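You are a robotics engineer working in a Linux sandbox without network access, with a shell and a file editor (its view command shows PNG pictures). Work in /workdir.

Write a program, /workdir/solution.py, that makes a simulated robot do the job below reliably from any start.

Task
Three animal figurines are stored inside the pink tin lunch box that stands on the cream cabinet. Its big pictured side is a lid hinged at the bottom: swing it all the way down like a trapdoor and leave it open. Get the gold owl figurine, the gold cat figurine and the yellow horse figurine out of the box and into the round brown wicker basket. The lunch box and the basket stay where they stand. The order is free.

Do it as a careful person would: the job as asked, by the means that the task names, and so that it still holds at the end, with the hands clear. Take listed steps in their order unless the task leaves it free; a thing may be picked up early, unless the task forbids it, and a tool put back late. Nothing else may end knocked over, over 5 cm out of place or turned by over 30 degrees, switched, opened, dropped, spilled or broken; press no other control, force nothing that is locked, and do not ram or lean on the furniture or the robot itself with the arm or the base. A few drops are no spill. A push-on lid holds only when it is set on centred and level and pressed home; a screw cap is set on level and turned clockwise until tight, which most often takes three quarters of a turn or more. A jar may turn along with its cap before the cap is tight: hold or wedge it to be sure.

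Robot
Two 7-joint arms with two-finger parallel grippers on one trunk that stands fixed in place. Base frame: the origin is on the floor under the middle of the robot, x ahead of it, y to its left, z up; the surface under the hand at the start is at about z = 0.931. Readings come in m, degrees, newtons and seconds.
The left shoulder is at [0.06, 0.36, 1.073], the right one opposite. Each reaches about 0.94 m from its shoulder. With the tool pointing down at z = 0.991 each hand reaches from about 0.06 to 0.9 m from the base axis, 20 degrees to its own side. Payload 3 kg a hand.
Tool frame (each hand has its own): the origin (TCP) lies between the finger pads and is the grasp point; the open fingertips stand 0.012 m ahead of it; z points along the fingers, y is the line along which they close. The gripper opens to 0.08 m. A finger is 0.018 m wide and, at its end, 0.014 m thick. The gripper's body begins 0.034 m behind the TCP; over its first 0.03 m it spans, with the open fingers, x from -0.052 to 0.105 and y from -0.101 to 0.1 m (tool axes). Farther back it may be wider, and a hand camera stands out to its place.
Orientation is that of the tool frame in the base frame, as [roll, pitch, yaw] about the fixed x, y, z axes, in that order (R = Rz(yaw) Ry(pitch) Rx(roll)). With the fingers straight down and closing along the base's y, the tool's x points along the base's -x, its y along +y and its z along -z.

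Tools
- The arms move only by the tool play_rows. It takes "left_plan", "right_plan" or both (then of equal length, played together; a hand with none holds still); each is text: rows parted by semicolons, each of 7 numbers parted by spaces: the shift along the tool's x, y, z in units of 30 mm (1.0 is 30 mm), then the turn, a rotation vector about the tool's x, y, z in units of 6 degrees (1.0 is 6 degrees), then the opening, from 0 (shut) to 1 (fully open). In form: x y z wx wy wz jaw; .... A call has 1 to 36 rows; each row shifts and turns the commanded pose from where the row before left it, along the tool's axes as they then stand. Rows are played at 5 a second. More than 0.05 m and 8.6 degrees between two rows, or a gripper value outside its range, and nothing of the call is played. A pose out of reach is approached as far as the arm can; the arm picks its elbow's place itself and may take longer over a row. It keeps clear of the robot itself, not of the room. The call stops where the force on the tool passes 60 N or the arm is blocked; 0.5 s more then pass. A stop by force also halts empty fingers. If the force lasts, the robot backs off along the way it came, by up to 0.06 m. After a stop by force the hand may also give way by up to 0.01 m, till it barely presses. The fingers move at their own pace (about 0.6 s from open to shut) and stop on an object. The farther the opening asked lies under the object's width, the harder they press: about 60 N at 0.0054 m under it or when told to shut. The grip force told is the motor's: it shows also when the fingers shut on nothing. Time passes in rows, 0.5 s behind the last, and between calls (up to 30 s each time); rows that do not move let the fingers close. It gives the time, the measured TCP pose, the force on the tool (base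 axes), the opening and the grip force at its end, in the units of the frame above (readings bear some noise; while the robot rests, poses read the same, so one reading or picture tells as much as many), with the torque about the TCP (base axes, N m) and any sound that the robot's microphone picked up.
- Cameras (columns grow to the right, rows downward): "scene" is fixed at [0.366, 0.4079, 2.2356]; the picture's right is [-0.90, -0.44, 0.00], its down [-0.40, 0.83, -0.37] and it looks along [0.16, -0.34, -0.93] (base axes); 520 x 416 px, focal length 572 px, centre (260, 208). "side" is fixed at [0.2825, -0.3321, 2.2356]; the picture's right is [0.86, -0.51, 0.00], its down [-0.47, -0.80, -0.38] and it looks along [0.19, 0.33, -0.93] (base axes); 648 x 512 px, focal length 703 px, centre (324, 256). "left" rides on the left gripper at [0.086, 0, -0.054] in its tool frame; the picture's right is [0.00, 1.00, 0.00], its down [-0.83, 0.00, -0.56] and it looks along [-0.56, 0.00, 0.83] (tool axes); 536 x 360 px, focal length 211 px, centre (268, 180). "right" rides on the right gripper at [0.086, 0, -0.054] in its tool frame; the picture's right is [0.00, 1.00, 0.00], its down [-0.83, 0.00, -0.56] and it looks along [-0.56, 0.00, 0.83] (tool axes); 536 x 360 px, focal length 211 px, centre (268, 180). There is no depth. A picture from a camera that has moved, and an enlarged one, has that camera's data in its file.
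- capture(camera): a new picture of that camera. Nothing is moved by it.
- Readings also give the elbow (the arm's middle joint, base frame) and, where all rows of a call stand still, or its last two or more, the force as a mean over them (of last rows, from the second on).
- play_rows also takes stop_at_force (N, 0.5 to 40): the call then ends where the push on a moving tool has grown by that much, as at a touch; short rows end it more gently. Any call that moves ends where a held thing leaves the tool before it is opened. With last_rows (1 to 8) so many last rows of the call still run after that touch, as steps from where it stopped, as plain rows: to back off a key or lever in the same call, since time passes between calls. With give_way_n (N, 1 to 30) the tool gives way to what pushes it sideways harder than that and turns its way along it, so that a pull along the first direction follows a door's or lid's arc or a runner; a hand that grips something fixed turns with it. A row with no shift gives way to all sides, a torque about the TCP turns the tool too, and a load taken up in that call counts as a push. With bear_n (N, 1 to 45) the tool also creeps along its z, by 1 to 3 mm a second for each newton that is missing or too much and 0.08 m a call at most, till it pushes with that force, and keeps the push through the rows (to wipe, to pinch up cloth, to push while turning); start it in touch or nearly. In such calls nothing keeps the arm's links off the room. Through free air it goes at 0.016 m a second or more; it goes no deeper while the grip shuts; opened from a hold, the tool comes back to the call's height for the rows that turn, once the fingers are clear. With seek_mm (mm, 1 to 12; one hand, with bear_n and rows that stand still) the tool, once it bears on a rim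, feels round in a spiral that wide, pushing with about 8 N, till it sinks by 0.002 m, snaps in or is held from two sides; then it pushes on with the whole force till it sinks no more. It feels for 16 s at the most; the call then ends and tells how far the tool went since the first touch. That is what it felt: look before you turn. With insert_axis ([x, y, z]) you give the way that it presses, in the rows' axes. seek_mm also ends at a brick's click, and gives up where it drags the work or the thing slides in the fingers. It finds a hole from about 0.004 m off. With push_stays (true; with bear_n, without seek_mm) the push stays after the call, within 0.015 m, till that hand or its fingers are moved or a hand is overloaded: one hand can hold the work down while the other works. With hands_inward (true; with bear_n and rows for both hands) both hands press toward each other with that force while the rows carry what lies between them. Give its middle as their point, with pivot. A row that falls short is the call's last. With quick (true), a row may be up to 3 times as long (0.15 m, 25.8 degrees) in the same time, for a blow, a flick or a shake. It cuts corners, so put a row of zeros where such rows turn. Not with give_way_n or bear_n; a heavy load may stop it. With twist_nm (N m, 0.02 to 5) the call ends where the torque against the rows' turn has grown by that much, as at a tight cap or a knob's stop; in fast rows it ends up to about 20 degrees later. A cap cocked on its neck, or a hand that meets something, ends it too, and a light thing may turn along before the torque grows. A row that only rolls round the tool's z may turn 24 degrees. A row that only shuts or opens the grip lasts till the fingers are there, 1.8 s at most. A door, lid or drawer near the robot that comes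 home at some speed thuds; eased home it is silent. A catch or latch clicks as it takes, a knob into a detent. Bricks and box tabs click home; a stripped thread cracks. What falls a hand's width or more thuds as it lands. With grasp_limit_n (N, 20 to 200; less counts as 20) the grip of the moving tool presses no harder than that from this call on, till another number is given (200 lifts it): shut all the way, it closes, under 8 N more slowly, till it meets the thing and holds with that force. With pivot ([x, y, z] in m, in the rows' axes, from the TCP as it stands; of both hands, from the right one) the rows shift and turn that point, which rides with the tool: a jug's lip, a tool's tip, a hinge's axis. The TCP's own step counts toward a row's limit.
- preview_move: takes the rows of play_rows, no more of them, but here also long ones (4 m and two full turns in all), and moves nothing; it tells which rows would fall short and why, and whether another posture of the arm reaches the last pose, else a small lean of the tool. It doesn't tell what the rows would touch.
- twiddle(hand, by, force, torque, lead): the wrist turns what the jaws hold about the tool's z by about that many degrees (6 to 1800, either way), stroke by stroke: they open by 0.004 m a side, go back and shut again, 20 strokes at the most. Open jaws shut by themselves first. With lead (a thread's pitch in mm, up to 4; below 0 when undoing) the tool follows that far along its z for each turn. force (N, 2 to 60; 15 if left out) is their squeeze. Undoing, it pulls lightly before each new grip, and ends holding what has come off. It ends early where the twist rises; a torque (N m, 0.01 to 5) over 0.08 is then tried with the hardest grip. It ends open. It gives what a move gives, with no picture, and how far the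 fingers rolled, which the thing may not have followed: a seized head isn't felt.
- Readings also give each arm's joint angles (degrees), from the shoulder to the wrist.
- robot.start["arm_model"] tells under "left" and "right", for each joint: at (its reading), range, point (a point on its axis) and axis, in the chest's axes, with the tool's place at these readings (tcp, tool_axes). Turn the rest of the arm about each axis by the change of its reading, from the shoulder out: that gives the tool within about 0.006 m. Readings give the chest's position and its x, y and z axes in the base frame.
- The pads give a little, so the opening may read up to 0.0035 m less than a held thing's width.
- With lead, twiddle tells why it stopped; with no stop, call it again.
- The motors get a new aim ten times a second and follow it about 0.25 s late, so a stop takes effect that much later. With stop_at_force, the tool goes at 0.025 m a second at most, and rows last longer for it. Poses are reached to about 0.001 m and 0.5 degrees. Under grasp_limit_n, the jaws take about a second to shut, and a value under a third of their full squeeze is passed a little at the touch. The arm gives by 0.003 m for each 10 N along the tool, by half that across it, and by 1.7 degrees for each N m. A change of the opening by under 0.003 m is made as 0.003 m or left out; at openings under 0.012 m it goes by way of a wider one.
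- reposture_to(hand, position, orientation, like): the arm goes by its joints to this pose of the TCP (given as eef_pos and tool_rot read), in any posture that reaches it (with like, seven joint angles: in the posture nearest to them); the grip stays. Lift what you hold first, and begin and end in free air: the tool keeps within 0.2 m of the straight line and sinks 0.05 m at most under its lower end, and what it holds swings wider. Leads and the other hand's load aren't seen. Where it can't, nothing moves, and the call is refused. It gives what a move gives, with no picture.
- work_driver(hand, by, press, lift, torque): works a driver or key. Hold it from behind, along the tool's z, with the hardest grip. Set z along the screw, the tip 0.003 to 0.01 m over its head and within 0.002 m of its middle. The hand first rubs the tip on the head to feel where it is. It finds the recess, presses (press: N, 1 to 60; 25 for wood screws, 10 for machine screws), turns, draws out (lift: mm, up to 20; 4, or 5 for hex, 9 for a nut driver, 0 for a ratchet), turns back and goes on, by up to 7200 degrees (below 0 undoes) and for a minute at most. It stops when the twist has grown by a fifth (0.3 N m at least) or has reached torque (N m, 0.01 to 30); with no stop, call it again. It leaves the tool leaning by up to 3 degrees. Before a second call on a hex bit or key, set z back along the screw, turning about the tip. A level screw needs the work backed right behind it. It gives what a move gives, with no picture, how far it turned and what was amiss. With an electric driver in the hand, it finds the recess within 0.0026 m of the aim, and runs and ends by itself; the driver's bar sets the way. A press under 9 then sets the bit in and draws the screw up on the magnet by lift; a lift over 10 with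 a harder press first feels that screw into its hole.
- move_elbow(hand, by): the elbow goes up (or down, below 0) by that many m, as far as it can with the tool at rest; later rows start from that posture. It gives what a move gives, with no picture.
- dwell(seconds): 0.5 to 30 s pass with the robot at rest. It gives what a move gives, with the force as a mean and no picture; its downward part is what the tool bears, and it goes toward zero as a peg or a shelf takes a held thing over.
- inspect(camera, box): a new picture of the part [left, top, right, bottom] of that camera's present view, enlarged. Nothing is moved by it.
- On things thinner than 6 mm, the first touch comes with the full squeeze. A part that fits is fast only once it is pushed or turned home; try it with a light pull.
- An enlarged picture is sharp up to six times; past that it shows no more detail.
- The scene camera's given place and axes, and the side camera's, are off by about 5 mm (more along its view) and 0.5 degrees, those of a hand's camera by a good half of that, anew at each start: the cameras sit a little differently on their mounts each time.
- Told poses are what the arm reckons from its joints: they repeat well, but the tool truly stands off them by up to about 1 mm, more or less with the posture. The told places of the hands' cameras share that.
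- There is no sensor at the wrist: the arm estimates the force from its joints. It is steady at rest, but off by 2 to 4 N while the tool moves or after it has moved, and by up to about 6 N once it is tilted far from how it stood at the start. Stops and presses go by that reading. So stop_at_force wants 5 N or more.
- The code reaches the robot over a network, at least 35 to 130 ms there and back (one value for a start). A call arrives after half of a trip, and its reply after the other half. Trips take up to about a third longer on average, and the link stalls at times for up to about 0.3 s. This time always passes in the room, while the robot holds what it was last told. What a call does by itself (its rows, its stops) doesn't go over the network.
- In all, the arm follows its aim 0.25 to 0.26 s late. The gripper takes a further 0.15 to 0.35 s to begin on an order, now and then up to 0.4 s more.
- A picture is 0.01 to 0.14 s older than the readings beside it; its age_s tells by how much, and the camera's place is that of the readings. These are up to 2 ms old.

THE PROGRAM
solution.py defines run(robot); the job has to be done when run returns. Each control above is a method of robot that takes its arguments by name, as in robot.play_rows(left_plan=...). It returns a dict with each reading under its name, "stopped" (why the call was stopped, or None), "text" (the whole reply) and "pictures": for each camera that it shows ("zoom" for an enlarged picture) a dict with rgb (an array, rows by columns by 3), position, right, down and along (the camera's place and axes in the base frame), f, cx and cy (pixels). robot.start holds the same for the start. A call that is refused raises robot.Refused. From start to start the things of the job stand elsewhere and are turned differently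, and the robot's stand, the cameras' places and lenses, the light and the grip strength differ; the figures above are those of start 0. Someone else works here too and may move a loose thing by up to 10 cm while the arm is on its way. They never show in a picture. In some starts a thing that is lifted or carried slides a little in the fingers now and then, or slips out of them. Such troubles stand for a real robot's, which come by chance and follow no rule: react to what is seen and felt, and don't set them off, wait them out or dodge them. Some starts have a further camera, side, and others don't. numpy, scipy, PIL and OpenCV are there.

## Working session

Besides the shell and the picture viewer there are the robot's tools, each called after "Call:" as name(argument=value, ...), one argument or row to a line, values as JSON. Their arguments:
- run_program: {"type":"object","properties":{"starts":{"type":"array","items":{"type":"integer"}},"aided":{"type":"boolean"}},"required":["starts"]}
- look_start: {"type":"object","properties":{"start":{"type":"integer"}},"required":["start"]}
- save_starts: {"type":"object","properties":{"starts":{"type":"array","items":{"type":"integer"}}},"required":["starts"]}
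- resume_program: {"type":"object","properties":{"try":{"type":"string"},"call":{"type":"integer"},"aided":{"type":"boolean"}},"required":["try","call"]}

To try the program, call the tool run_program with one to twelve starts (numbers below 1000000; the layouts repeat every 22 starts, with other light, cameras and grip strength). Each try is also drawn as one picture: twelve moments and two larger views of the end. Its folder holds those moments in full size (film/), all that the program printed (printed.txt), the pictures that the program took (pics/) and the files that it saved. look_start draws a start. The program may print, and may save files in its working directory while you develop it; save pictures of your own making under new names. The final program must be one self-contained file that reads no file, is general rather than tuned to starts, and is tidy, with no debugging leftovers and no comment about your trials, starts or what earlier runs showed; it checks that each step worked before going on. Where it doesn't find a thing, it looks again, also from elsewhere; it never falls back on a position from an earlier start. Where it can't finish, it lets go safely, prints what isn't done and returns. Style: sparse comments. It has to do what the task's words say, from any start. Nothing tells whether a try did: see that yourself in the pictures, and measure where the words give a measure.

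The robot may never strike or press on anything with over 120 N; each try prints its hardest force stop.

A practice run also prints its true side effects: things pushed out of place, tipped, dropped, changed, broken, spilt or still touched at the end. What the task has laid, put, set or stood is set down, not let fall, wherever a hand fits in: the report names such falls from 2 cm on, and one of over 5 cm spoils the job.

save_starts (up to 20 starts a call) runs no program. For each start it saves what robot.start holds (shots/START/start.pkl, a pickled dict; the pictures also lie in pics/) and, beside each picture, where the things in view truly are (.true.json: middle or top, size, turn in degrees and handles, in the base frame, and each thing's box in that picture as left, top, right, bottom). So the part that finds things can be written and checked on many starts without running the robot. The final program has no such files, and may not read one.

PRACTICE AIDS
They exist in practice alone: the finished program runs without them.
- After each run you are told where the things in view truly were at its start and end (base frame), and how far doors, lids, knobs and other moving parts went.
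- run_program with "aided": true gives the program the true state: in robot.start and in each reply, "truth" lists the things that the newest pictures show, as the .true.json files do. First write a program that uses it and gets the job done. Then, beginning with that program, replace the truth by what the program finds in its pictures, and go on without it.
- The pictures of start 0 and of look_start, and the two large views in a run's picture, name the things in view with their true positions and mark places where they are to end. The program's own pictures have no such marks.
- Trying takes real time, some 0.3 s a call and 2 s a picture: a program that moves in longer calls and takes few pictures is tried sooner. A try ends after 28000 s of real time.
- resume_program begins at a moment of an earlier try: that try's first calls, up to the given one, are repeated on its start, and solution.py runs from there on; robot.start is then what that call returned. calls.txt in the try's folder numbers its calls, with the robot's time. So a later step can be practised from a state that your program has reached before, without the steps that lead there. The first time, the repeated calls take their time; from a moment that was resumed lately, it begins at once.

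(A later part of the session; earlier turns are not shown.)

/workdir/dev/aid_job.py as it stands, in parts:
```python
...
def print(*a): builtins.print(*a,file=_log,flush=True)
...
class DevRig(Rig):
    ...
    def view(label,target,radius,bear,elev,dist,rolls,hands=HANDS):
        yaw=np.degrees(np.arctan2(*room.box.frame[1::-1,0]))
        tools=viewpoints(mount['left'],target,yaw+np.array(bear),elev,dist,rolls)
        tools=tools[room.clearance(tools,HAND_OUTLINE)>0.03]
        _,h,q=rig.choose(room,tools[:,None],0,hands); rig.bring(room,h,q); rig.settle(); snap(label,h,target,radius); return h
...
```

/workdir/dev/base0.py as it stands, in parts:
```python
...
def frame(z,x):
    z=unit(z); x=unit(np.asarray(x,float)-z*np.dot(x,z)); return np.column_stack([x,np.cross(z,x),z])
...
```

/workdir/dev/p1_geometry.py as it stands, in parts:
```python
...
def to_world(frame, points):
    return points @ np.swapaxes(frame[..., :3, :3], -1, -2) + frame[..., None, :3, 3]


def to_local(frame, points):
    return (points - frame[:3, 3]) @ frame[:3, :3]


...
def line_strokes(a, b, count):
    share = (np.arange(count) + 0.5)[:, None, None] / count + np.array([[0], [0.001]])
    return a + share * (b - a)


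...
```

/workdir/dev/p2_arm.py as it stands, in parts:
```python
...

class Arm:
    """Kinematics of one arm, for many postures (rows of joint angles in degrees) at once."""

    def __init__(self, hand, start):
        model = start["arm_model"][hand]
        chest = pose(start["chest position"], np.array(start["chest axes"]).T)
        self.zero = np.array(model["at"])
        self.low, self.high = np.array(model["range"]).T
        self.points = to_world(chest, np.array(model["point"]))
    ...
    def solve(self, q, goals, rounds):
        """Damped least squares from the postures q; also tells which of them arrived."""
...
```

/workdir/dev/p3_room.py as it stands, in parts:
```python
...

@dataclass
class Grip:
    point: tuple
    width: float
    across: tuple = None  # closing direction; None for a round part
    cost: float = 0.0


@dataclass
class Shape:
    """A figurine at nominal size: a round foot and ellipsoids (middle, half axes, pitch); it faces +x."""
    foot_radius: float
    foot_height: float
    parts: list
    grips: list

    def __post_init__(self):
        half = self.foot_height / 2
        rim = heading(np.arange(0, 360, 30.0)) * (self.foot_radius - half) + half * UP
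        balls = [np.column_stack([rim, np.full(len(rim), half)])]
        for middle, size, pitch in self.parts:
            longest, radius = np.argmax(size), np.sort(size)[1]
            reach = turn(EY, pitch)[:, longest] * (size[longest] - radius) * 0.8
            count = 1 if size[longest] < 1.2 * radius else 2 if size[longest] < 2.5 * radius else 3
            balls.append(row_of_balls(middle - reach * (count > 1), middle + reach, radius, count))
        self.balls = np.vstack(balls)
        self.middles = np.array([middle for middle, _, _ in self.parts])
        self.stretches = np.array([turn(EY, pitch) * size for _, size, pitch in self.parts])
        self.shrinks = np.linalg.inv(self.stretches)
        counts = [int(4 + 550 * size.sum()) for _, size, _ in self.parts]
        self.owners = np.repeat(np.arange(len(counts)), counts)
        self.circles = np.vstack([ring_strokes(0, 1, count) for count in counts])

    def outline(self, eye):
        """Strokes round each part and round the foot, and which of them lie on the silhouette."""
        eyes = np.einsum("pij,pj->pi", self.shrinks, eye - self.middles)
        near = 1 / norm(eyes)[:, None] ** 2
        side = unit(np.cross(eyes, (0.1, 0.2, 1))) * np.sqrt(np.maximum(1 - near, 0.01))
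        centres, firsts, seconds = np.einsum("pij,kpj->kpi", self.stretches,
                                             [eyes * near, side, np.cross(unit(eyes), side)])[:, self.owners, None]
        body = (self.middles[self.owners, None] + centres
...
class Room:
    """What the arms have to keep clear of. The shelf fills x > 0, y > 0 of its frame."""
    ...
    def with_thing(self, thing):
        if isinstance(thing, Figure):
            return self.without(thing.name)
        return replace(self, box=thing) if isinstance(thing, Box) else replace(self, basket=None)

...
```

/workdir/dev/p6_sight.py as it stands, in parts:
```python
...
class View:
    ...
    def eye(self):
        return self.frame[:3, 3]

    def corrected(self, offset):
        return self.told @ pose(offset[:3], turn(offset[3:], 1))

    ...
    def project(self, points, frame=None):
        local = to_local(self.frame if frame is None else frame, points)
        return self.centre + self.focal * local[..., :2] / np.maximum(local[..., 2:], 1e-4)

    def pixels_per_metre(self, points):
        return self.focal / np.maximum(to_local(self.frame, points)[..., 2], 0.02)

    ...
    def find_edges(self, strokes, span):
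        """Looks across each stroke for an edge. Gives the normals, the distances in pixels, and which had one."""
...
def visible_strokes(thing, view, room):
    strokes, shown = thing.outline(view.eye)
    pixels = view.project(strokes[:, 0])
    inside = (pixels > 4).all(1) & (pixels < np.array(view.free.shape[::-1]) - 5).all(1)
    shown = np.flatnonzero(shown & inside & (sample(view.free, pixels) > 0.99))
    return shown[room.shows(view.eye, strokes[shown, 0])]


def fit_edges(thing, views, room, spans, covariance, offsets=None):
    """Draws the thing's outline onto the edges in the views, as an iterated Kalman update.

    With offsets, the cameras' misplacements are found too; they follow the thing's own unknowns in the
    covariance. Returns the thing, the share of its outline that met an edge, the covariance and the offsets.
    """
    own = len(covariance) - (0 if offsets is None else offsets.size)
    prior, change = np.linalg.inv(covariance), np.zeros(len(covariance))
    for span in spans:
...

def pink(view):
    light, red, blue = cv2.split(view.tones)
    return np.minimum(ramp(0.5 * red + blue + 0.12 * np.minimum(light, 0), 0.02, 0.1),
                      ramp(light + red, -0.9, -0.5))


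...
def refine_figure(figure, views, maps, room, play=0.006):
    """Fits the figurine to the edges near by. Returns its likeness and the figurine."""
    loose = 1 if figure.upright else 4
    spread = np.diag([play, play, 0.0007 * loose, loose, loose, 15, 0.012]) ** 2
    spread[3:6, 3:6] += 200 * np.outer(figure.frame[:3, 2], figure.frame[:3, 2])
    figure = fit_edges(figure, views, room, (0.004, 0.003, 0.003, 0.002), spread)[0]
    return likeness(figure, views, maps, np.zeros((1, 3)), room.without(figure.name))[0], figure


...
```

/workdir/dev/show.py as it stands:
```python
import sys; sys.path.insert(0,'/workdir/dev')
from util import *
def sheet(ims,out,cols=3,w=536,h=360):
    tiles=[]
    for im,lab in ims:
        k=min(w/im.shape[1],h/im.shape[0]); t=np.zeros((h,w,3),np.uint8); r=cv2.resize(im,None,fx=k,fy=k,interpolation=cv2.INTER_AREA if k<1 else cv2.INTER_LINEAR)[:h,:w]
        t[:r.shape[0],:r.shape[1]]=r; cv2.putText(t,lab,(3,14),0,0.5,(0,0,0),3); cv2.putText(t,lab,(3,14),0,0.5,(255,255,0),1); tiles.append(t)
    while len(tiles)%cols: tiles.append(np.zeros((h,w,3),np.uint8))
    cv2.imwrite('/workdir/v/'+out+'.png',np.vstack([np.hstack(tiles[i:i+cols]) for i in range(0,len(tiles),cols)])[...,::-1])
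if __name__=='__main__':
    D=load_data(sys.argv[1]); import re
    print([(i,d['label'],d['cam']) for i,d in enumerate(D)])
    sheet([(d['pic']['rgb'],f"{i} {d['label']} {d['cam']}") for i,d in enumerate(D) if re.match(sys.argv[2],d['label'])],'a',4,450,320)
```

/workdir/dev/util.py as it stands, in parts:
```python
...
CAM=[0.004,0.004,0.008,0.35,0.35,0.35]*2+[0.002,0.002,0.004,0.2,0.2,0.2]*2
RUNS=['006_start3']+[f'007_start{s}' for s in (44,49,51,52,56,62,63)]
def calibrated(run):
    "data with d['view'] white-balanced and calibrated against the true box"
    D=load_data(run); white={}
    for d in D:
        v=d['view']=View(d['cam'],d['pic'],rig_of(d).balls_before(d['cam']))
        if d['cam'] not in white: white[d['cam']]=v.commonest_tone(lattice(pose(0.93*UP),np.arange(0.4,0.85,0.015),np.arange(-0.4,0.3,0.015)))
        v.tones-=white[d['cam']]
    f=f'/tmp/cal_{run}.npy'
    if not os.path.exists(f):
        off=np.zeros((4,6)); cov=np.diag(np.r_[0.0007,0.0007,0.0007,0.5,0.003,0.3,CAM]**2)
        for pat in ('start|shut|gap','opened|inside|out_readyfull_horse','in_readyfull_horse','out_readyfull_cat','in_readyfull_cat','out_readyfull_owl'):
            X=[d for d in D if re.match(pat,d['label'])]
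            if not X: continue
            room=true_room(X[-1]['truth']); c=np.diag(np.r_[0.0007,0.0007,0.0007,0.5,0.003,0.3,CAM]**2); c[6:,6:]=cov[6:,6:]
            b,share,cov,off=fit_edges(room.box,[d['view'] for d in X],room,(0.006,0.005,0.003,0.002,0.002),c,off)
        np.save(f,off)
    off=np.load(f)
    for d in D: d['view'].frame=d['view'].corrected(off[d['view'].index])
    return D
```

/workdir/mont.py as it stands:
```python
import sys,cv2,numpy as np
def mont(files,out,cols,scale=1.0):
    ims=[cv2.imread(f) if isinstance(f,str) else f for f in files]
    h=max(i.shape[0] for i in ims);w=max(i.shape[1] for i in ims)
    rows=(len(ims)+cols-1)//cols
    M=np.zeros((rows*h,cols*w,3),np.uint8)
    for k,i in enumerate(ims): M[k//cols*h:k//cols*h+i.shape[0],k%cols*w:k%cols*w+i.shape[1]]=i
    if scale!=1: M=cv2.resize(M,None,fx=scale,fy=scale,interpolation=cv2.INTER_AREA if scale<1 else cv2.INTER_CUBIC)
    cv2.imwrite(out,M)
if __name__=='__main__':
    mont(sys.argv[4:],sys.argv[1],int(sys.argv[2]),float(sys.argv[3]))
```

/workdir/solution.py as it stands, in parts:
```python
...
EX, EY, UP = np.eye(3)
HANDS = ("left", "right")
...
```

View /workdir/v/a.png

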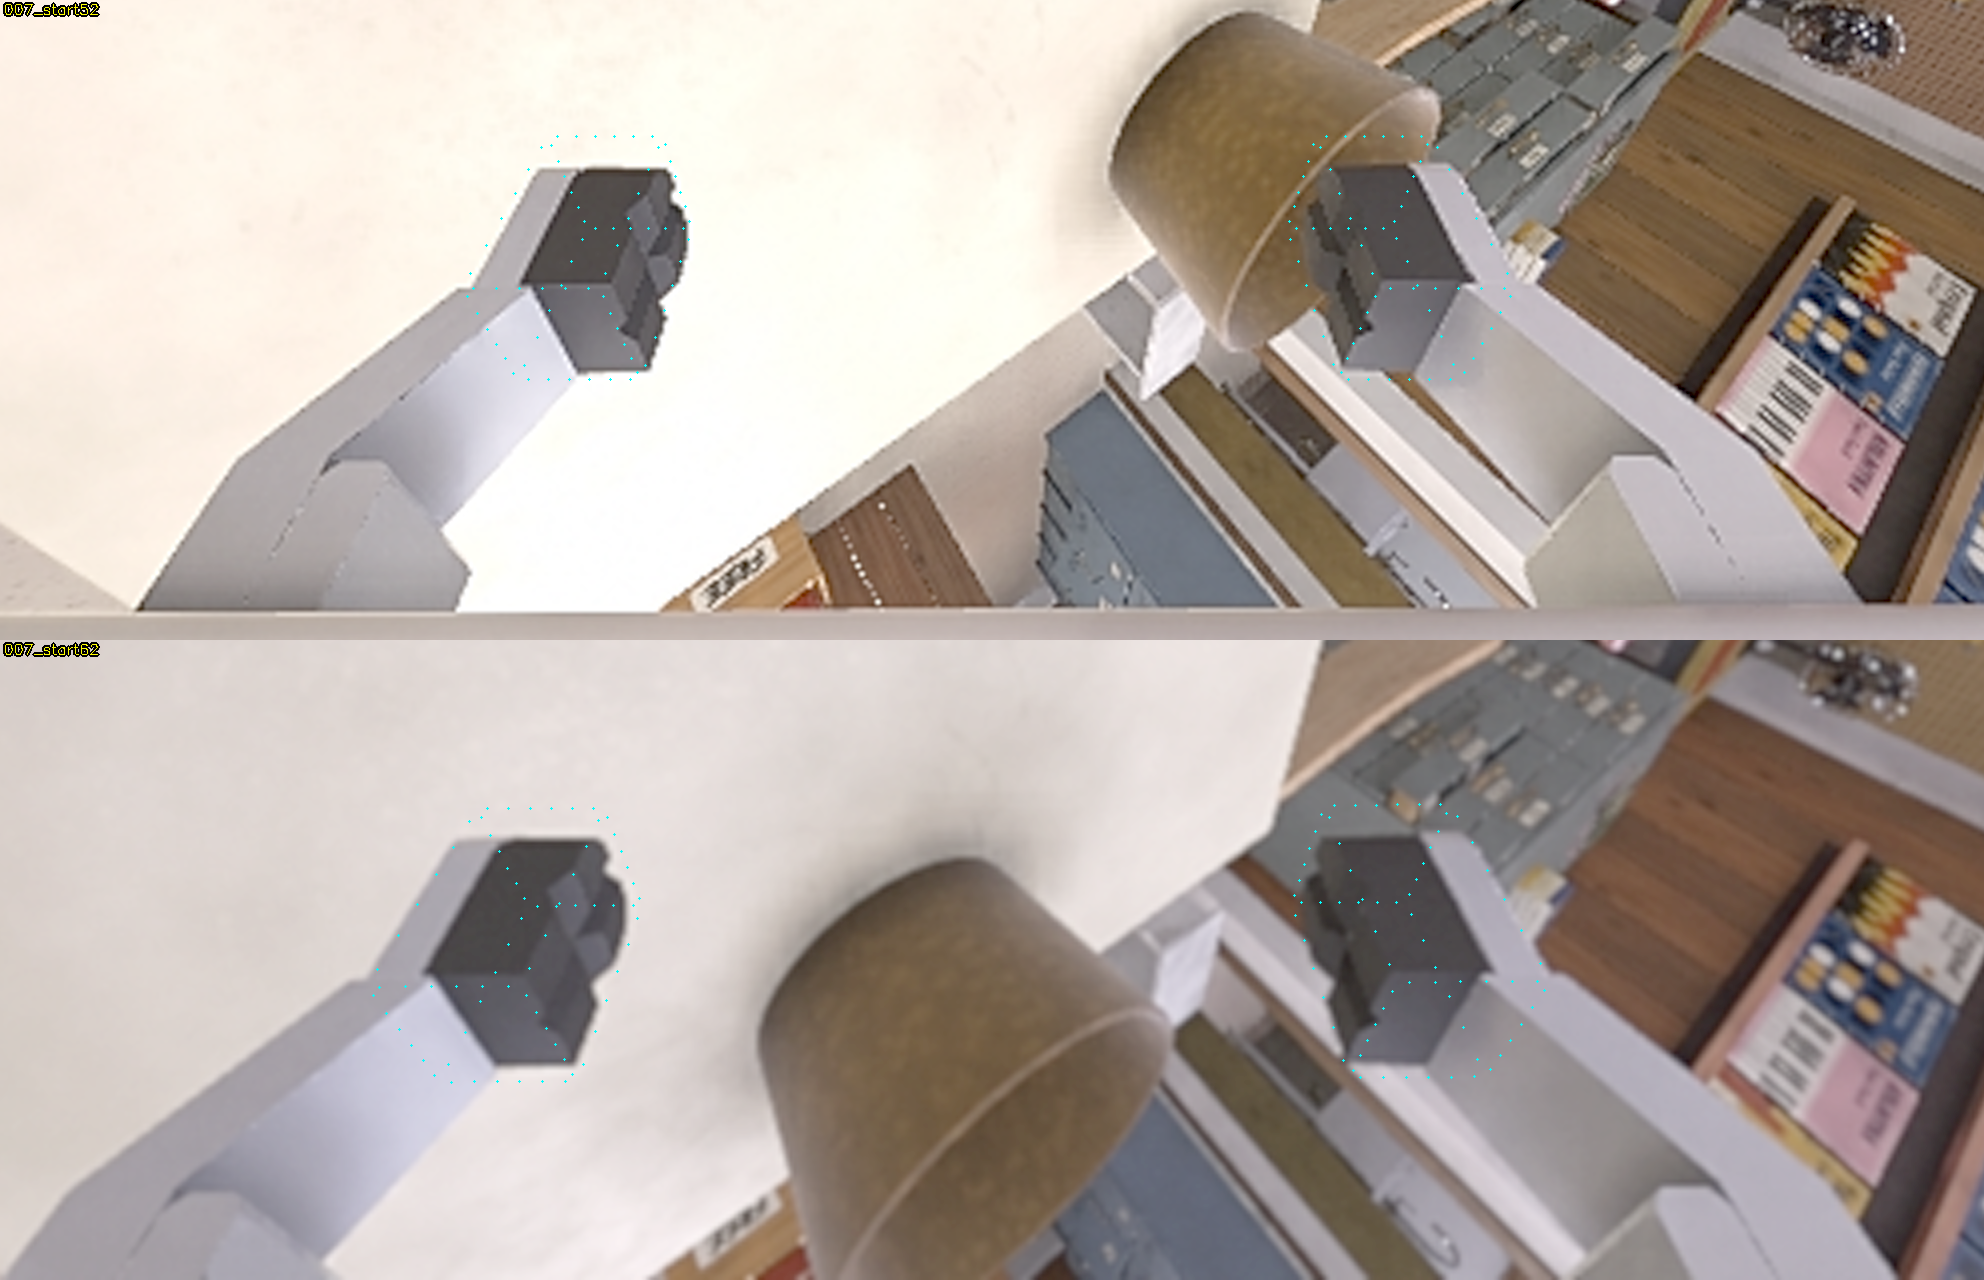

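```bash
cd /workdir && export OMP_NUM_THREADS=1 && python - <<'E'
p='/workdir/dev/p6_sight.py'; s=open(p).read()
a=s.index('def fit_edges('); b=s.index('def pink(')
s=s[:a]+'''@dataclass
class Fit:
    """A thing with its covariance. If the cameras' offsets are found with it, they follow it in the covariance."""
    thing: object
    covariance: np.ndarray
    offsets: np.ndarray = None
    share: float = 0.0  # of the visible outline that met an edge
    count: int = 0


def edge_equations(prior, change, view, room, span):
    """For each visible stroke: how it moves with the unknowns, its distance to an edge, its scale, if it has one."""
    def slopes(places):
        return ((np.array(places) - view.project(strokes[:, 0])) * normals).sum(-1).T / 1e-5

    own = len(change) - (0 if prior.offsets is None else prior.offsets.size)
    slot = slice(own + 6 * view.index, own + 6 * view.index + 6)
    if prior.offsets is not None:
        view.frame = view.corrected(prior.offsets[view.index] + change[slot])
    thing = prior.thing.changed(change[:own])
    shown = visible_strokes(thing, view, room.with_thing(thing))
    jacobian = np.zeros((len(shown), len(change)))
    if not len(shown):
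        return jacobian, [], [], np.zeros(0, bool)
    strokes = thing.outline(view.eye)[0][shown]
    normals, distances, found = view.find_edges(strokes, span)
    jacobian[:, :own] = slopes([view.project(prior.thing.changed(change[:own] + step).outline(view.eye)[0][shown, 0])
                                for step in 1e-5 * np.eye(own)])
    if prior.offsets is not None:
        offset = prior.offsets[view.index] + change[slot]
        jacobian[:, slot] = slopes([view.project(strokes[:, 0], view.corrected(offset + step))
                                    for step in 1e-5 * np.eye(6)])
    return jacobian, distances, view.pixels_per_metre(strokes[:, 0]), found


def fit_edges(prior, views, room, spans, change=None):
    """Draws the outline onto the edges in the views: an iterated Kalman update with a narrowing search."""
    change = np.zeros(len(prior.covariance)) if change is None else change
    for span in spans:
        columns = zip(*(edge_equations(prior, change, view, room, span) for view in views))
        jacobian, distances, scales, found = map(np.concatenate, columns)
        if len(found) < 15:
            return replace(prior, share=0.0, count=0)
        targets = distances + jacobian @ change
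        for width in (0.8, 0.5, 0.3, 0.25):
            misses = targets - jacobian @ change
            weights = found * (1 + (misses / (width * np.maximum(span * scales, 3))) ** 2) ** -2
            weights /= 1 + ((0.001 + 0.1 * span) * scales) ** 2
            information = np.linalg.inv(prior.covariance) + jacobian.T * weights @ jacobian
            change = np.linalg.solve(information, jacobian.T * weights @ targets)
    offsets = None if prior.offsets is None else prior.offsets + change[-prior.offsets.size:].reshape(-1, 6)
    share = (found & (np.abs(misses) < 0.7 + 0.0005 * scales)).mean()
    return Fit(prior.thing.changed(change), np.linalg.inv(information), offsets, share, len(found))


def best_fit(prior, views, room, spans, tries, enough=0.85):
    """Fits from several first guesses, till one is good."""
    draws = np.random.default_rng(3).multivariate_normal(np.zeros(len(prior.covariance)), prior.covariance, tries - 1)
    best = fit_edges(prior, views, room, spans)
    for change in 0.7 * draws:
        if best.share > enough or not best.count:
            break
        best = max(best, fit_edges(prior, views, room, spans, change), key=lambda fit: fit.share)
    return best


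def spread(*sigmas):
    return np.diag(np.hstack(sigmas) ** 2)


'''+s[b:]
s=s.replace('''    spread = np.diag([play, play, 0.0007 * loose, loose, loose, 15, 0.012]) ** 2
    spread[3:6, 3:6] += 200 * np.outer(figure.frame[:3, 2], figure.frame[:3, 2])
    figure = fit_edges(figure, views, room, (0.004, 0.003, 0.003, 0.002), spread)[0]
''','''    covariance = spread(play, play, 0.0007 * loose, loose, loose, 15, 0.012)
    covariance[3:6, 3:6] += 200 * np.outer(figure.frame[:3, 2], figure.frame[:3, 2])
    figure = fit_edges(Fit(figure, covariance), views, room, (0.004, 0.003, 0.003, 0.002)).thing
''')
open(p,'w').write(s)
p='/workdir/dev/p2_arm.py'; s=open(p).read()
s=s.replace('''class Arm:''','''@dataclass
class Fingers:
    """The edges of the pads and fingers as the hand's own camera sees them."""
    tool: np.ndarray
    opening: float
    CORNERS = np.array([(9, 1, 8.5), (9, 9.5, 8.5), (9, 9.5, -8.5), (-9, 9.5, -8.5), (-9, 1, -8.5),
                        (9, 17, -10), (9, 29, -25)]) / 1000

    def changed(self, by):
        return Fingers(self.tool, self.opening + by[0])

    def outline(self, _eye):
        corners = self.CORNERS + self.opening / 2 * EY
        one = np.vstack([line_strokes(corners[i], corners[i + 1], 6) for i in (0, 1, 2, 3, 5)])
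        return to_world(self.tool, np.vstack([one, one * (1, -1, 1)])), np.ones(2 * len(one), bool)


class Arm:''')
open(p,'w').write(s)
p='/workdir/dev/util.py'; s=open(p).read()
s=s.replace("b,share,cov,off=fit_edges(room.box,[d['view'] for d in X],room,(0.006,0.005,0.003,0.002,0.002),c,off)","r=fit_edges(Fit(room.box,c,off),[d['view'] for d in X],room,(0.006,0.005,0.003,0.002,0.002)); cov,off=r.covariance,r.offsets")
open(p,'w').write(s)
E
cat > /tmp/a.py <<'E'
import sys,time,re; sys.path.insert(0,'/workdir/dev')
from show import *
old=Fingers.changed
def ch(s,by):
    f=Fingers(s.tool,s.opening); f.CORNERS=s.CORNERS+np.column_stack([np.zeros(7),by.reshape(7,2)]); return f
ALL=[]
for run in RUNS:
    D=calibrated(run)
    for d in D:
        if re.match('shutfull|gap|opened|insidefull',d['label']) and d['cam'] in HANDS: d['view'].free[:]=1; ALL.append((run,d))
Fingers.changed=ch
for it in range(3):
    R={}
    for run,d in ALL:
        r=fit_edges(Fit(Fingers(d['tools'][d['cam']],d['w'][d['cam']]),spread([0.002]*14)),[d['view']],Room(0),(0.003,0.002,0.0015)); R.setdefault(run,[]).append(r.thing.CORNERS)
    M=np.array([np.median(v,0) for v in R.values()]); Fingers.CORNERS=M.mean(0)
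print((M.mean(0)*1000).round(1).tolist(),(M.std(0)*1000).round(1).tolist())
Fingers.changed=old
for run in RUNS:
    D=calibrated(run); off=np.load(f'/tmp/cal_{run}.npy')
    for d in D[1:3]:
        v=d['view']; v.free[:]=1; T=d['tools'][d['cam']]
        r=best_fit(Fit(Fingers(T,d['w'][d['cam']]),spread(0.0002,CAM),np.zeros((4,6))),[v],Room(0),(0.005,0.003,0.002,0.0015),12,0.95)
        p=to_local(v.told,T[:3,3])[None]
        print(run,d['cam'],'%.2f'%r.share,(to_local(T,to_world(v.corrected(r.offsets[v.index]),p))*1000).round(1),(to_local(T,to_world(v.corrected(off[v.index]),p))*1000).round(1))
E
python /tmp/a.py
```

```text
[[9.0, 1.0, 7.9], [9.0, 9.4, 8.0], [9.0, 8.9, -6.6], [-9.0, 8.6, -6.8], [-9.0, 1.0, -6.7], [9.0, 17.3, -9.8], [9.0, 28.3, -25.5]] [[0.0, 0.0, 0.2], [0.0, 0.1, 0.2], [0.0, 0.2, 0.3], [0.0, 0.2, 0.3], [0.0, 0.0, 0.3], [0.0, 0.2, 0.1], [0.0, 0.1, 0.1]]
006_start3 left 0.97 [[ 2.4 -0.7 -5.7]] [[ 2.6 -0.4 -5.4]]
006_start3 right 1.00 [[-2.  -2.6 -1.9]] [[-0.8 -2.8 -0.3]]
007_start44 left 1.00 [[ 0.9 -1.8 -5.3]] [[ 1.  -0.8 -4.9]]
007_start44 right 1.00 [[ 1.4 -1.4  0.2]] [[1.3 0.5 0.2]]
007_start49 left 1.00 [[-1.7  0.4  3. ]] [[-0.6 -0.2  1.9]]
007_start49 right 0.95 [[1.5 0.3 2.2]] [[1.7 0.6 2.3]]
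007_start51 left 0.98 [[0.2 0.3 2.8]] [[0.3 0.2 2.4]]
007_start51 right 1.00 [[ 0.6 -1.  -0.5]] [[ 2.5  0.  -0.9]]
007_start52 left 0.98 [[ 2.2 -0.4 -3.5]] [[ 2.   0.1 -3.7]]
007_start52 right 0.98 [[-0.3  3.1  1.2]] [[0.  3.9 0.6]]
007_start56 left 1.00 [[-0.3 -0.6 -1. ]] [[-0.4 -0.3 -0.7]]
007_start56 right 1.00 [[ 0.2  1.  -4.5]] [[ 0.7  1.  -4.8]]
007_start62 left 1.00 [[-3.   3.3  4.5]] [[-3.4  3.2  5. ]]
007_start62 right 0.98 [[ 2.2 -0.7 -2.7]] [[ 0.7 -0.9 -1.6]]
007_start63 left 1.00 [[ 3.   0.  -3.6]] [[ 0.8 -0.5 -1.3]]
007_start63 right 0.98 [[ 0.5 -3.9 -5.2]] [[ 0.9 -4.1 -4.3]]
```

```bash
cd /workdir && wc -l dev/*.py && cat dev/p1_geometry.py dev/p2_arm.py
```

```text
   16 dev/aid_common.py
   99 dev/aid_job.py
   43 dev/base0.py
   13 dev/e1.py
   24 dev/e2.py
  114 dev/p1_geometry.py
  138 dev/p2_arm.py
  269 dev/p3_room.py
  181 dev/p4_rig.py
  239 dev/p5_plan.py
  335 dev/p6_sight.py
   11 dev/shelf.py
   13 dev/show.py
   10 dev/t1.py
   20 dev/t2.py
   27 dev/t3.py
   26 dev/t3b.py
   38 dev/t4.py
   39 dev/t5.py
   26 dev/t6.py
   74 dev/util.py
 1755 total
"""Open the lunch box and move its three figurines into the basket."""
from dataclasses import dataclass, field, replace
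from itertools import product
from operator import itemgetter

import cv2
import numpy as np
from scipy import ndimage
from scipy.spatial.transform import Rotation

EX, EY, UP = np.eye(3)
HANDS = ("left", "right")
FULL_OPEN = 0.08
TIP = 0.012
FINGER = 0.014
PARKED = np.array([-20.0, -63, 0, 143, 0, 100, -20])


class Trouble(Exception):
    """A step didn't work."""


# ---------------------------------------------------------------- geometry

def norm(v):
    return np.sqrt(np.einsum("...i,...i", v, v))


def unit(v):
    return v / norm(v)[..., None]


def heading(degrees):
    a = np.radians(degrees)
    return np.stack([np.cos(a), np.sin(a), np.zeros_like(a)], -1)


def turn(axis, degrees):
    return Rotation.from_rotvec(np.multiply.outer(degrees, axis), degrees=True).as_matrix()


def pose(place, axes=np.eye(3)):
    out = np.zeros(np.broadcast_shapes(np.shape(place)[:-1], axes.shape[:-2]) + (4, 4))
    out[..., :3, :3], out[..., :3, 3], out[..., 3, 3] = axes, place, 1
    return out


def aim(place, z, x):
    z = unit(z)
    x = unit(x - z * (x @ z))
    return pose(place, np.column_stack([x, np.cross(z, x), z]))


def shifted(frame, by):
    return pose(frame[..., :3, 3] + by, frame[..., :3, :3])


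def to_world(frame, points):
    return points @ np.swapaxes(frame[..., :3, :3], -1, -2) + frame[..., None, :3, 3]


def to_local(frame, points):
    return (points - frame[:3, 3]) @ frame[:3, :3]


def twist(a, b):
    """Rotation vector in degrees that leads from frame a to frame b, in a's axes."""
    return Rotation.from_matrix(a[:3, :3].T @ b[:3, :3]).as_rotvec(degrees=True)


def between(a, b, count):
    share = np.arange(1, count + 1) / count
    places = a[:3, 3] + np.outer(share, b[:3, 3] - a[:3, 3])
    return list(pose(places, a[:3, :3] @ turn(twist(a, b), share)))


def row_of_balls(a, b, radius, count):
    return np.column_stack([np.linspace(a, b, count), np.full(count, radius)])


def block_distance(points, low, high):
    over = np.maximum(np.asarray(low) - points, points - np.asarray(high))
    deepest = np.maximum(np.maximum(over[..., 0], over[..., 1]), over[..., 2])
    return np.where(deepest > 0, norm(np.maximum(over, 0)), deepest)


def balls_distance(points, balls):
    gap = np.full(points.shape[:-1], np.inf)
    for ball in balls:
        gap = np.minimum(gap, norm(points - ball[:3]) - ball[3])
    return gap


def ring_strokes(middle, radius, count):
    """Strokes are pairs of points close together; they stand for bits of an edge."""
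    return middle + radius * heading(np.linspace(0, 360, count, endpoint=False)[:, None] + (0, 0.5))


def line_strokes(a, b, count):
    share = (np.arange(count) + 0.5)[:, None, None] / count + np.array([[0], [0.001]])
    return a + share * (b - a)


def block_strokes(low, high, eye, counts):
    """Strokes along a block's edges, and how many of the two faces at each are turned to the eye."""
    bounds, strokes, facing = np.array([low, high]), [], []
    for axis, i, j in product(range(3), (0, 1), (0, 1)):
        sides = np.roll([[0, i, j], [1, i, j]], axis, 1)
        ends = bounds[sides, range(3)]
        strokes.append(line_strokes(*ends, counts[axis]))
        facing += [np.delete((eye > ends[0]) == sides[0], axis).sum()] * counts[axis]
    return np.vstack(strokes), np.array(facing)


# ---------------------------------------------------------------- the robot's shape and kinematics

PALM = np.vstack(
    [row_of_balls((x, -0.092, -0.043), (x, 0.092, -0.043), 0.009, 19) for x in (-0.012, 0.012)]
    + [row_of_balls((0, -0.08, -0.058), (0, 0.08, -0.058), 0.024, 9),
       row_of_balls((0, -0.075, -0.085), (0, 0.075, -0.085), 0.031, 6),
       row_of_balls((0, -0.075, -0.125), (0, 0.075, -0.125), 0.03, 4),
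       row_of_balls((0, 0, -0.115), (0, 0, -0.15), 0.047, 2),
       row_of_balls((0.04, 0, -0.092), (0.07, 0, -0.077), 0.011, 3),
       [(0.092, 0, -0.065, 0.022)]]
    + [row_of_balls((-0.043, y, -0.051), (-0.043, y, -0.078), 0.011, 3) for y in (-0.009, 0.009)])
HAND_OUTLINE = np.vstack([
    row_of_balls((0, -0.08, -0.06), (0, 0.08, -0.06), 0.033, 6),
    row_of_balls((0, -0.07, -0.115), (0, 0.07, -0.115), 0.04, 2),
    row_of_balls((0, -0.045, -0.006), (0, 0.045, -0.006), 0.021, 4),
    [(0, 0, -0.125, 0.052), (0.092, 0, -0.065, 0.024), (-0.035, 0, -0.064, 0.03)]])


def finger_balls(opening):
    one = np.vstack(
        [row_of_balls((x, 0.007, 0.005), (x, 0.007, -0.005), 0.007, 3) for x in (-0.003, 0.003)]
        + [row_of_balls((x, 0.012, -0.013), (x, 0.021, -0.031), 0.006, 4) for x in (-0.004, 0.004)]
        + [row_of_balls((x, 0.003, 0.009), (x, 0.011, 0.009), 0.003, 2) for x in (-0.006, 0.006)])
    one[:, 1] += opening / 2
    return np.vstack([one, one * (1, -1, 1, 1)])


@dataclass
class Fingers:
    """The edges of the pads and fingers as the hand's own camera sees them."""
    tool: np.ndarray
    opening: float
    CORNERS = np.array([(9, 1, 8.5), (9, 9.5, 8.5), (9, 9.5, -8.5), (-9, 9.5, -8.5), (-9, 1, -8.5),
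                        (9, 17, -10), (9, 29, -25)]) / 1000

    def changed(self, by):
        return Fingers(self.tool, self.opening + by[0])

    def outline(self, _eye):
        corners = self.CORNERS + self.opening / 2 * EY
        one = np.vstack([line_strokes(corners[i], corners[i + 1], 6) for i in (0, 1, 2, 3, 5)])
        return to_world(self.tool, np.vstack([one, one * (1, -1, 1)])), np.ones(2 * len(one), bool)


class Arm:
    """Kinematics of one arm, for many postures (rows of joint angles in degrees) at once."""

    def __init__(self, hand, start):
        model = start["arm_model"][hand]
        chest = pose(start["chest position"], np.array(start["chest axes"]).T)
        self.zero = np.array(model["at"])
        self.low, self.high = np.array(model["range"]).T
        self.points = to_world(chest, np.array(model["point"]))
        self.axes = unit(np.array(model["axis"]) @ chest[:3, :3].T)
        x, _, z = np.array(model["tool_axes"])
        self.tool = chest @ aim(model["tcp"], z, x)
        self.shoulder = self.points[0]
        self.side = np.sign(self.shoulder[1])
        self.links = self.link_balls()
        self.radii = np.concatenate([balls[:, 3] for _, balls in self.links])
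        self.stock = np.random.default_rng(1).uniform((-70, -70, -100, 30, -160, -25, self.low[6]),
                                                      (110, 85, 100, 168, 160, 150, self.high[6]), (80000, 7))
        tools = self.tool_at(self.stock)
        useful = (tools[:, 0, 3] > 0.1) & (np.abs(tools[:, 2, 3] - self.shoulder[2] - 0.1) < 0.35)
        self.stock, self.keys = self.stock[useful], self.key(tools[useful])

    @staticmethod
    def key(tools):
        return np.hstack([tools[:, :3, 3], 0.25 * tools[:, :3, 2], 0.12 * tools[:, :3, 0]])

    def guesses(self, goals, count):
        """For each goal, stock postures that bring the tool near it."""
        apart = (self.keys ** 2).sum(1) - 2 * self.key(goals) @ self.keys.T
        return self.stock[np.argpartition(apart, count, axis=1)[:, :count]]

    def within_reach(self, tools):
        z = tools[..., :3, 2]
        wrist = tools[..., :3, 3] - 0.207 * z - self.shoulder
        along = (wrist * z).sum(-1)
        return np.hypot(along, norm(wrist - along[..., None] * z) - 0.088) < 0.715

    def link_balls(self):
        shoulder, _, upper, elbow, wrist, _, _ = self.points
        along = self.axes[4] * np.sign(self.axes[4] @ (wrist - elbow))
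        bulge = -self.side * self.axes[5]
        tcp, z = self.tool[:3, 3], self.tool[:3, 2]
        hand = np.column_stack([to_world(self.tool, HAND_OUTLINE[:, :3]), HAND_OUTLINE[:, 3]])
        return [
            (2, row_of_balls(shoulder, upper, 0.07, 4)),
            (3, row_of_balls(elbow - 0.055 * self.axes[3], elbow + 0.055 * self.axes[3], 0.065, 2)),
            (4, row_of_balls(wrist - 0.33 * along, wrist - 0.21 * along, 0.06, 3)),
            (4, row_of_balls(wrist - 0.17 * along + 0.04 * bulge, wrist - 0.07 * along + 0.08 * bulge, 0.047, 3)),
            (4, row_of_balls(wrist, wrist + 0.08 * bulge, 0.055, 3)),
            (5, row_of_balls(tcp - 0.17 * z, tcp - 0.25 * z, 0.049, 3)),
            (6, hand)]

    def chain(self, q):
        frames, frame = [], np.eye(4)
        for axis, point, angle in zip(self.axes, self.points, np.radians(q - self.zero).T):
            cross = np.cross(np.eye(3), axis)
            rotation = (np.eye(3) + np.multiply.outer(np.sin(angle), cross)
                        + np.multiply.outer(1 - np.cos(angle), cross @ cross))
            frame = frame @ pose(point - rotation @ point, rotation)
            frames.append(frame)
        return frames

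    def tool_at(self, q):
        return self.chain(q)[-1] @ self.tool

    def centres(self, q):
        frames = self.chain(q)
        return np.concatenate([to_world(frames[i], balls[:, :3]) for i, balls in self.links], -2)

    def solve(self, q, goals, rounds):
        """Damped least squares from the postures q; also tells which of them arrived."""
        for _ in range(rounds):
            frames = self.chain(q)
            tool = frames[-1] @ self.tool
            spin = Rotation.from_matrix(goals[:, :3, :3] @ np.swapaxes(tool[:, :3, :3], 1, 2)).as_rotvec()
            error = np.hstack([goals[:, :3, 3] - tool[:, :3, 3], 0.3 * spin])
            jacobian = np.empty((len(q), 7, 6))
            for i, frame in enumerate(frames):
                axis = frame[:, :3, :3] @ self.axes[i]
                lever = tool[:, :3, 3] - frame[:, :3, :3] @ self.points[i] - frame[:, :3, 3]
                jacobian[:, i] = np.hstack([np.cross(axis, lever), 0.3 * axis])
            damping = (1e-5 + 0.1 * norm(error) ** 2)[:, None, None] * np.eye(6)
            weights = np.linalg.solve(np.swapaxes(jacobian, 1, 2) @ jacobian + damping, error[..., None])
            q = np.clip(q + np.degrees(jacobian @ weights)[..., 0], self.low + 4, self.high - 4)
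        return q, norm(error) < 0.001

    def strain(self, q):
        """Grows near joint limits, at full stretch and with a low elbow."""
        margin = np.minimum(q - self.low, self.high - q)
        elbow = to_world(self.chain(q)[2], self.points[3:4])[:, 0, 2] - self.shoulder[2]
        return ((np.maximum(1 - margin / 25, 0) ** 2).sum(1) + 2 * np.maximum((55 - q[:, 3]) / 25, 0) ** 2
                + 4 * np.maximum(0.18 - elbow, 0))
```

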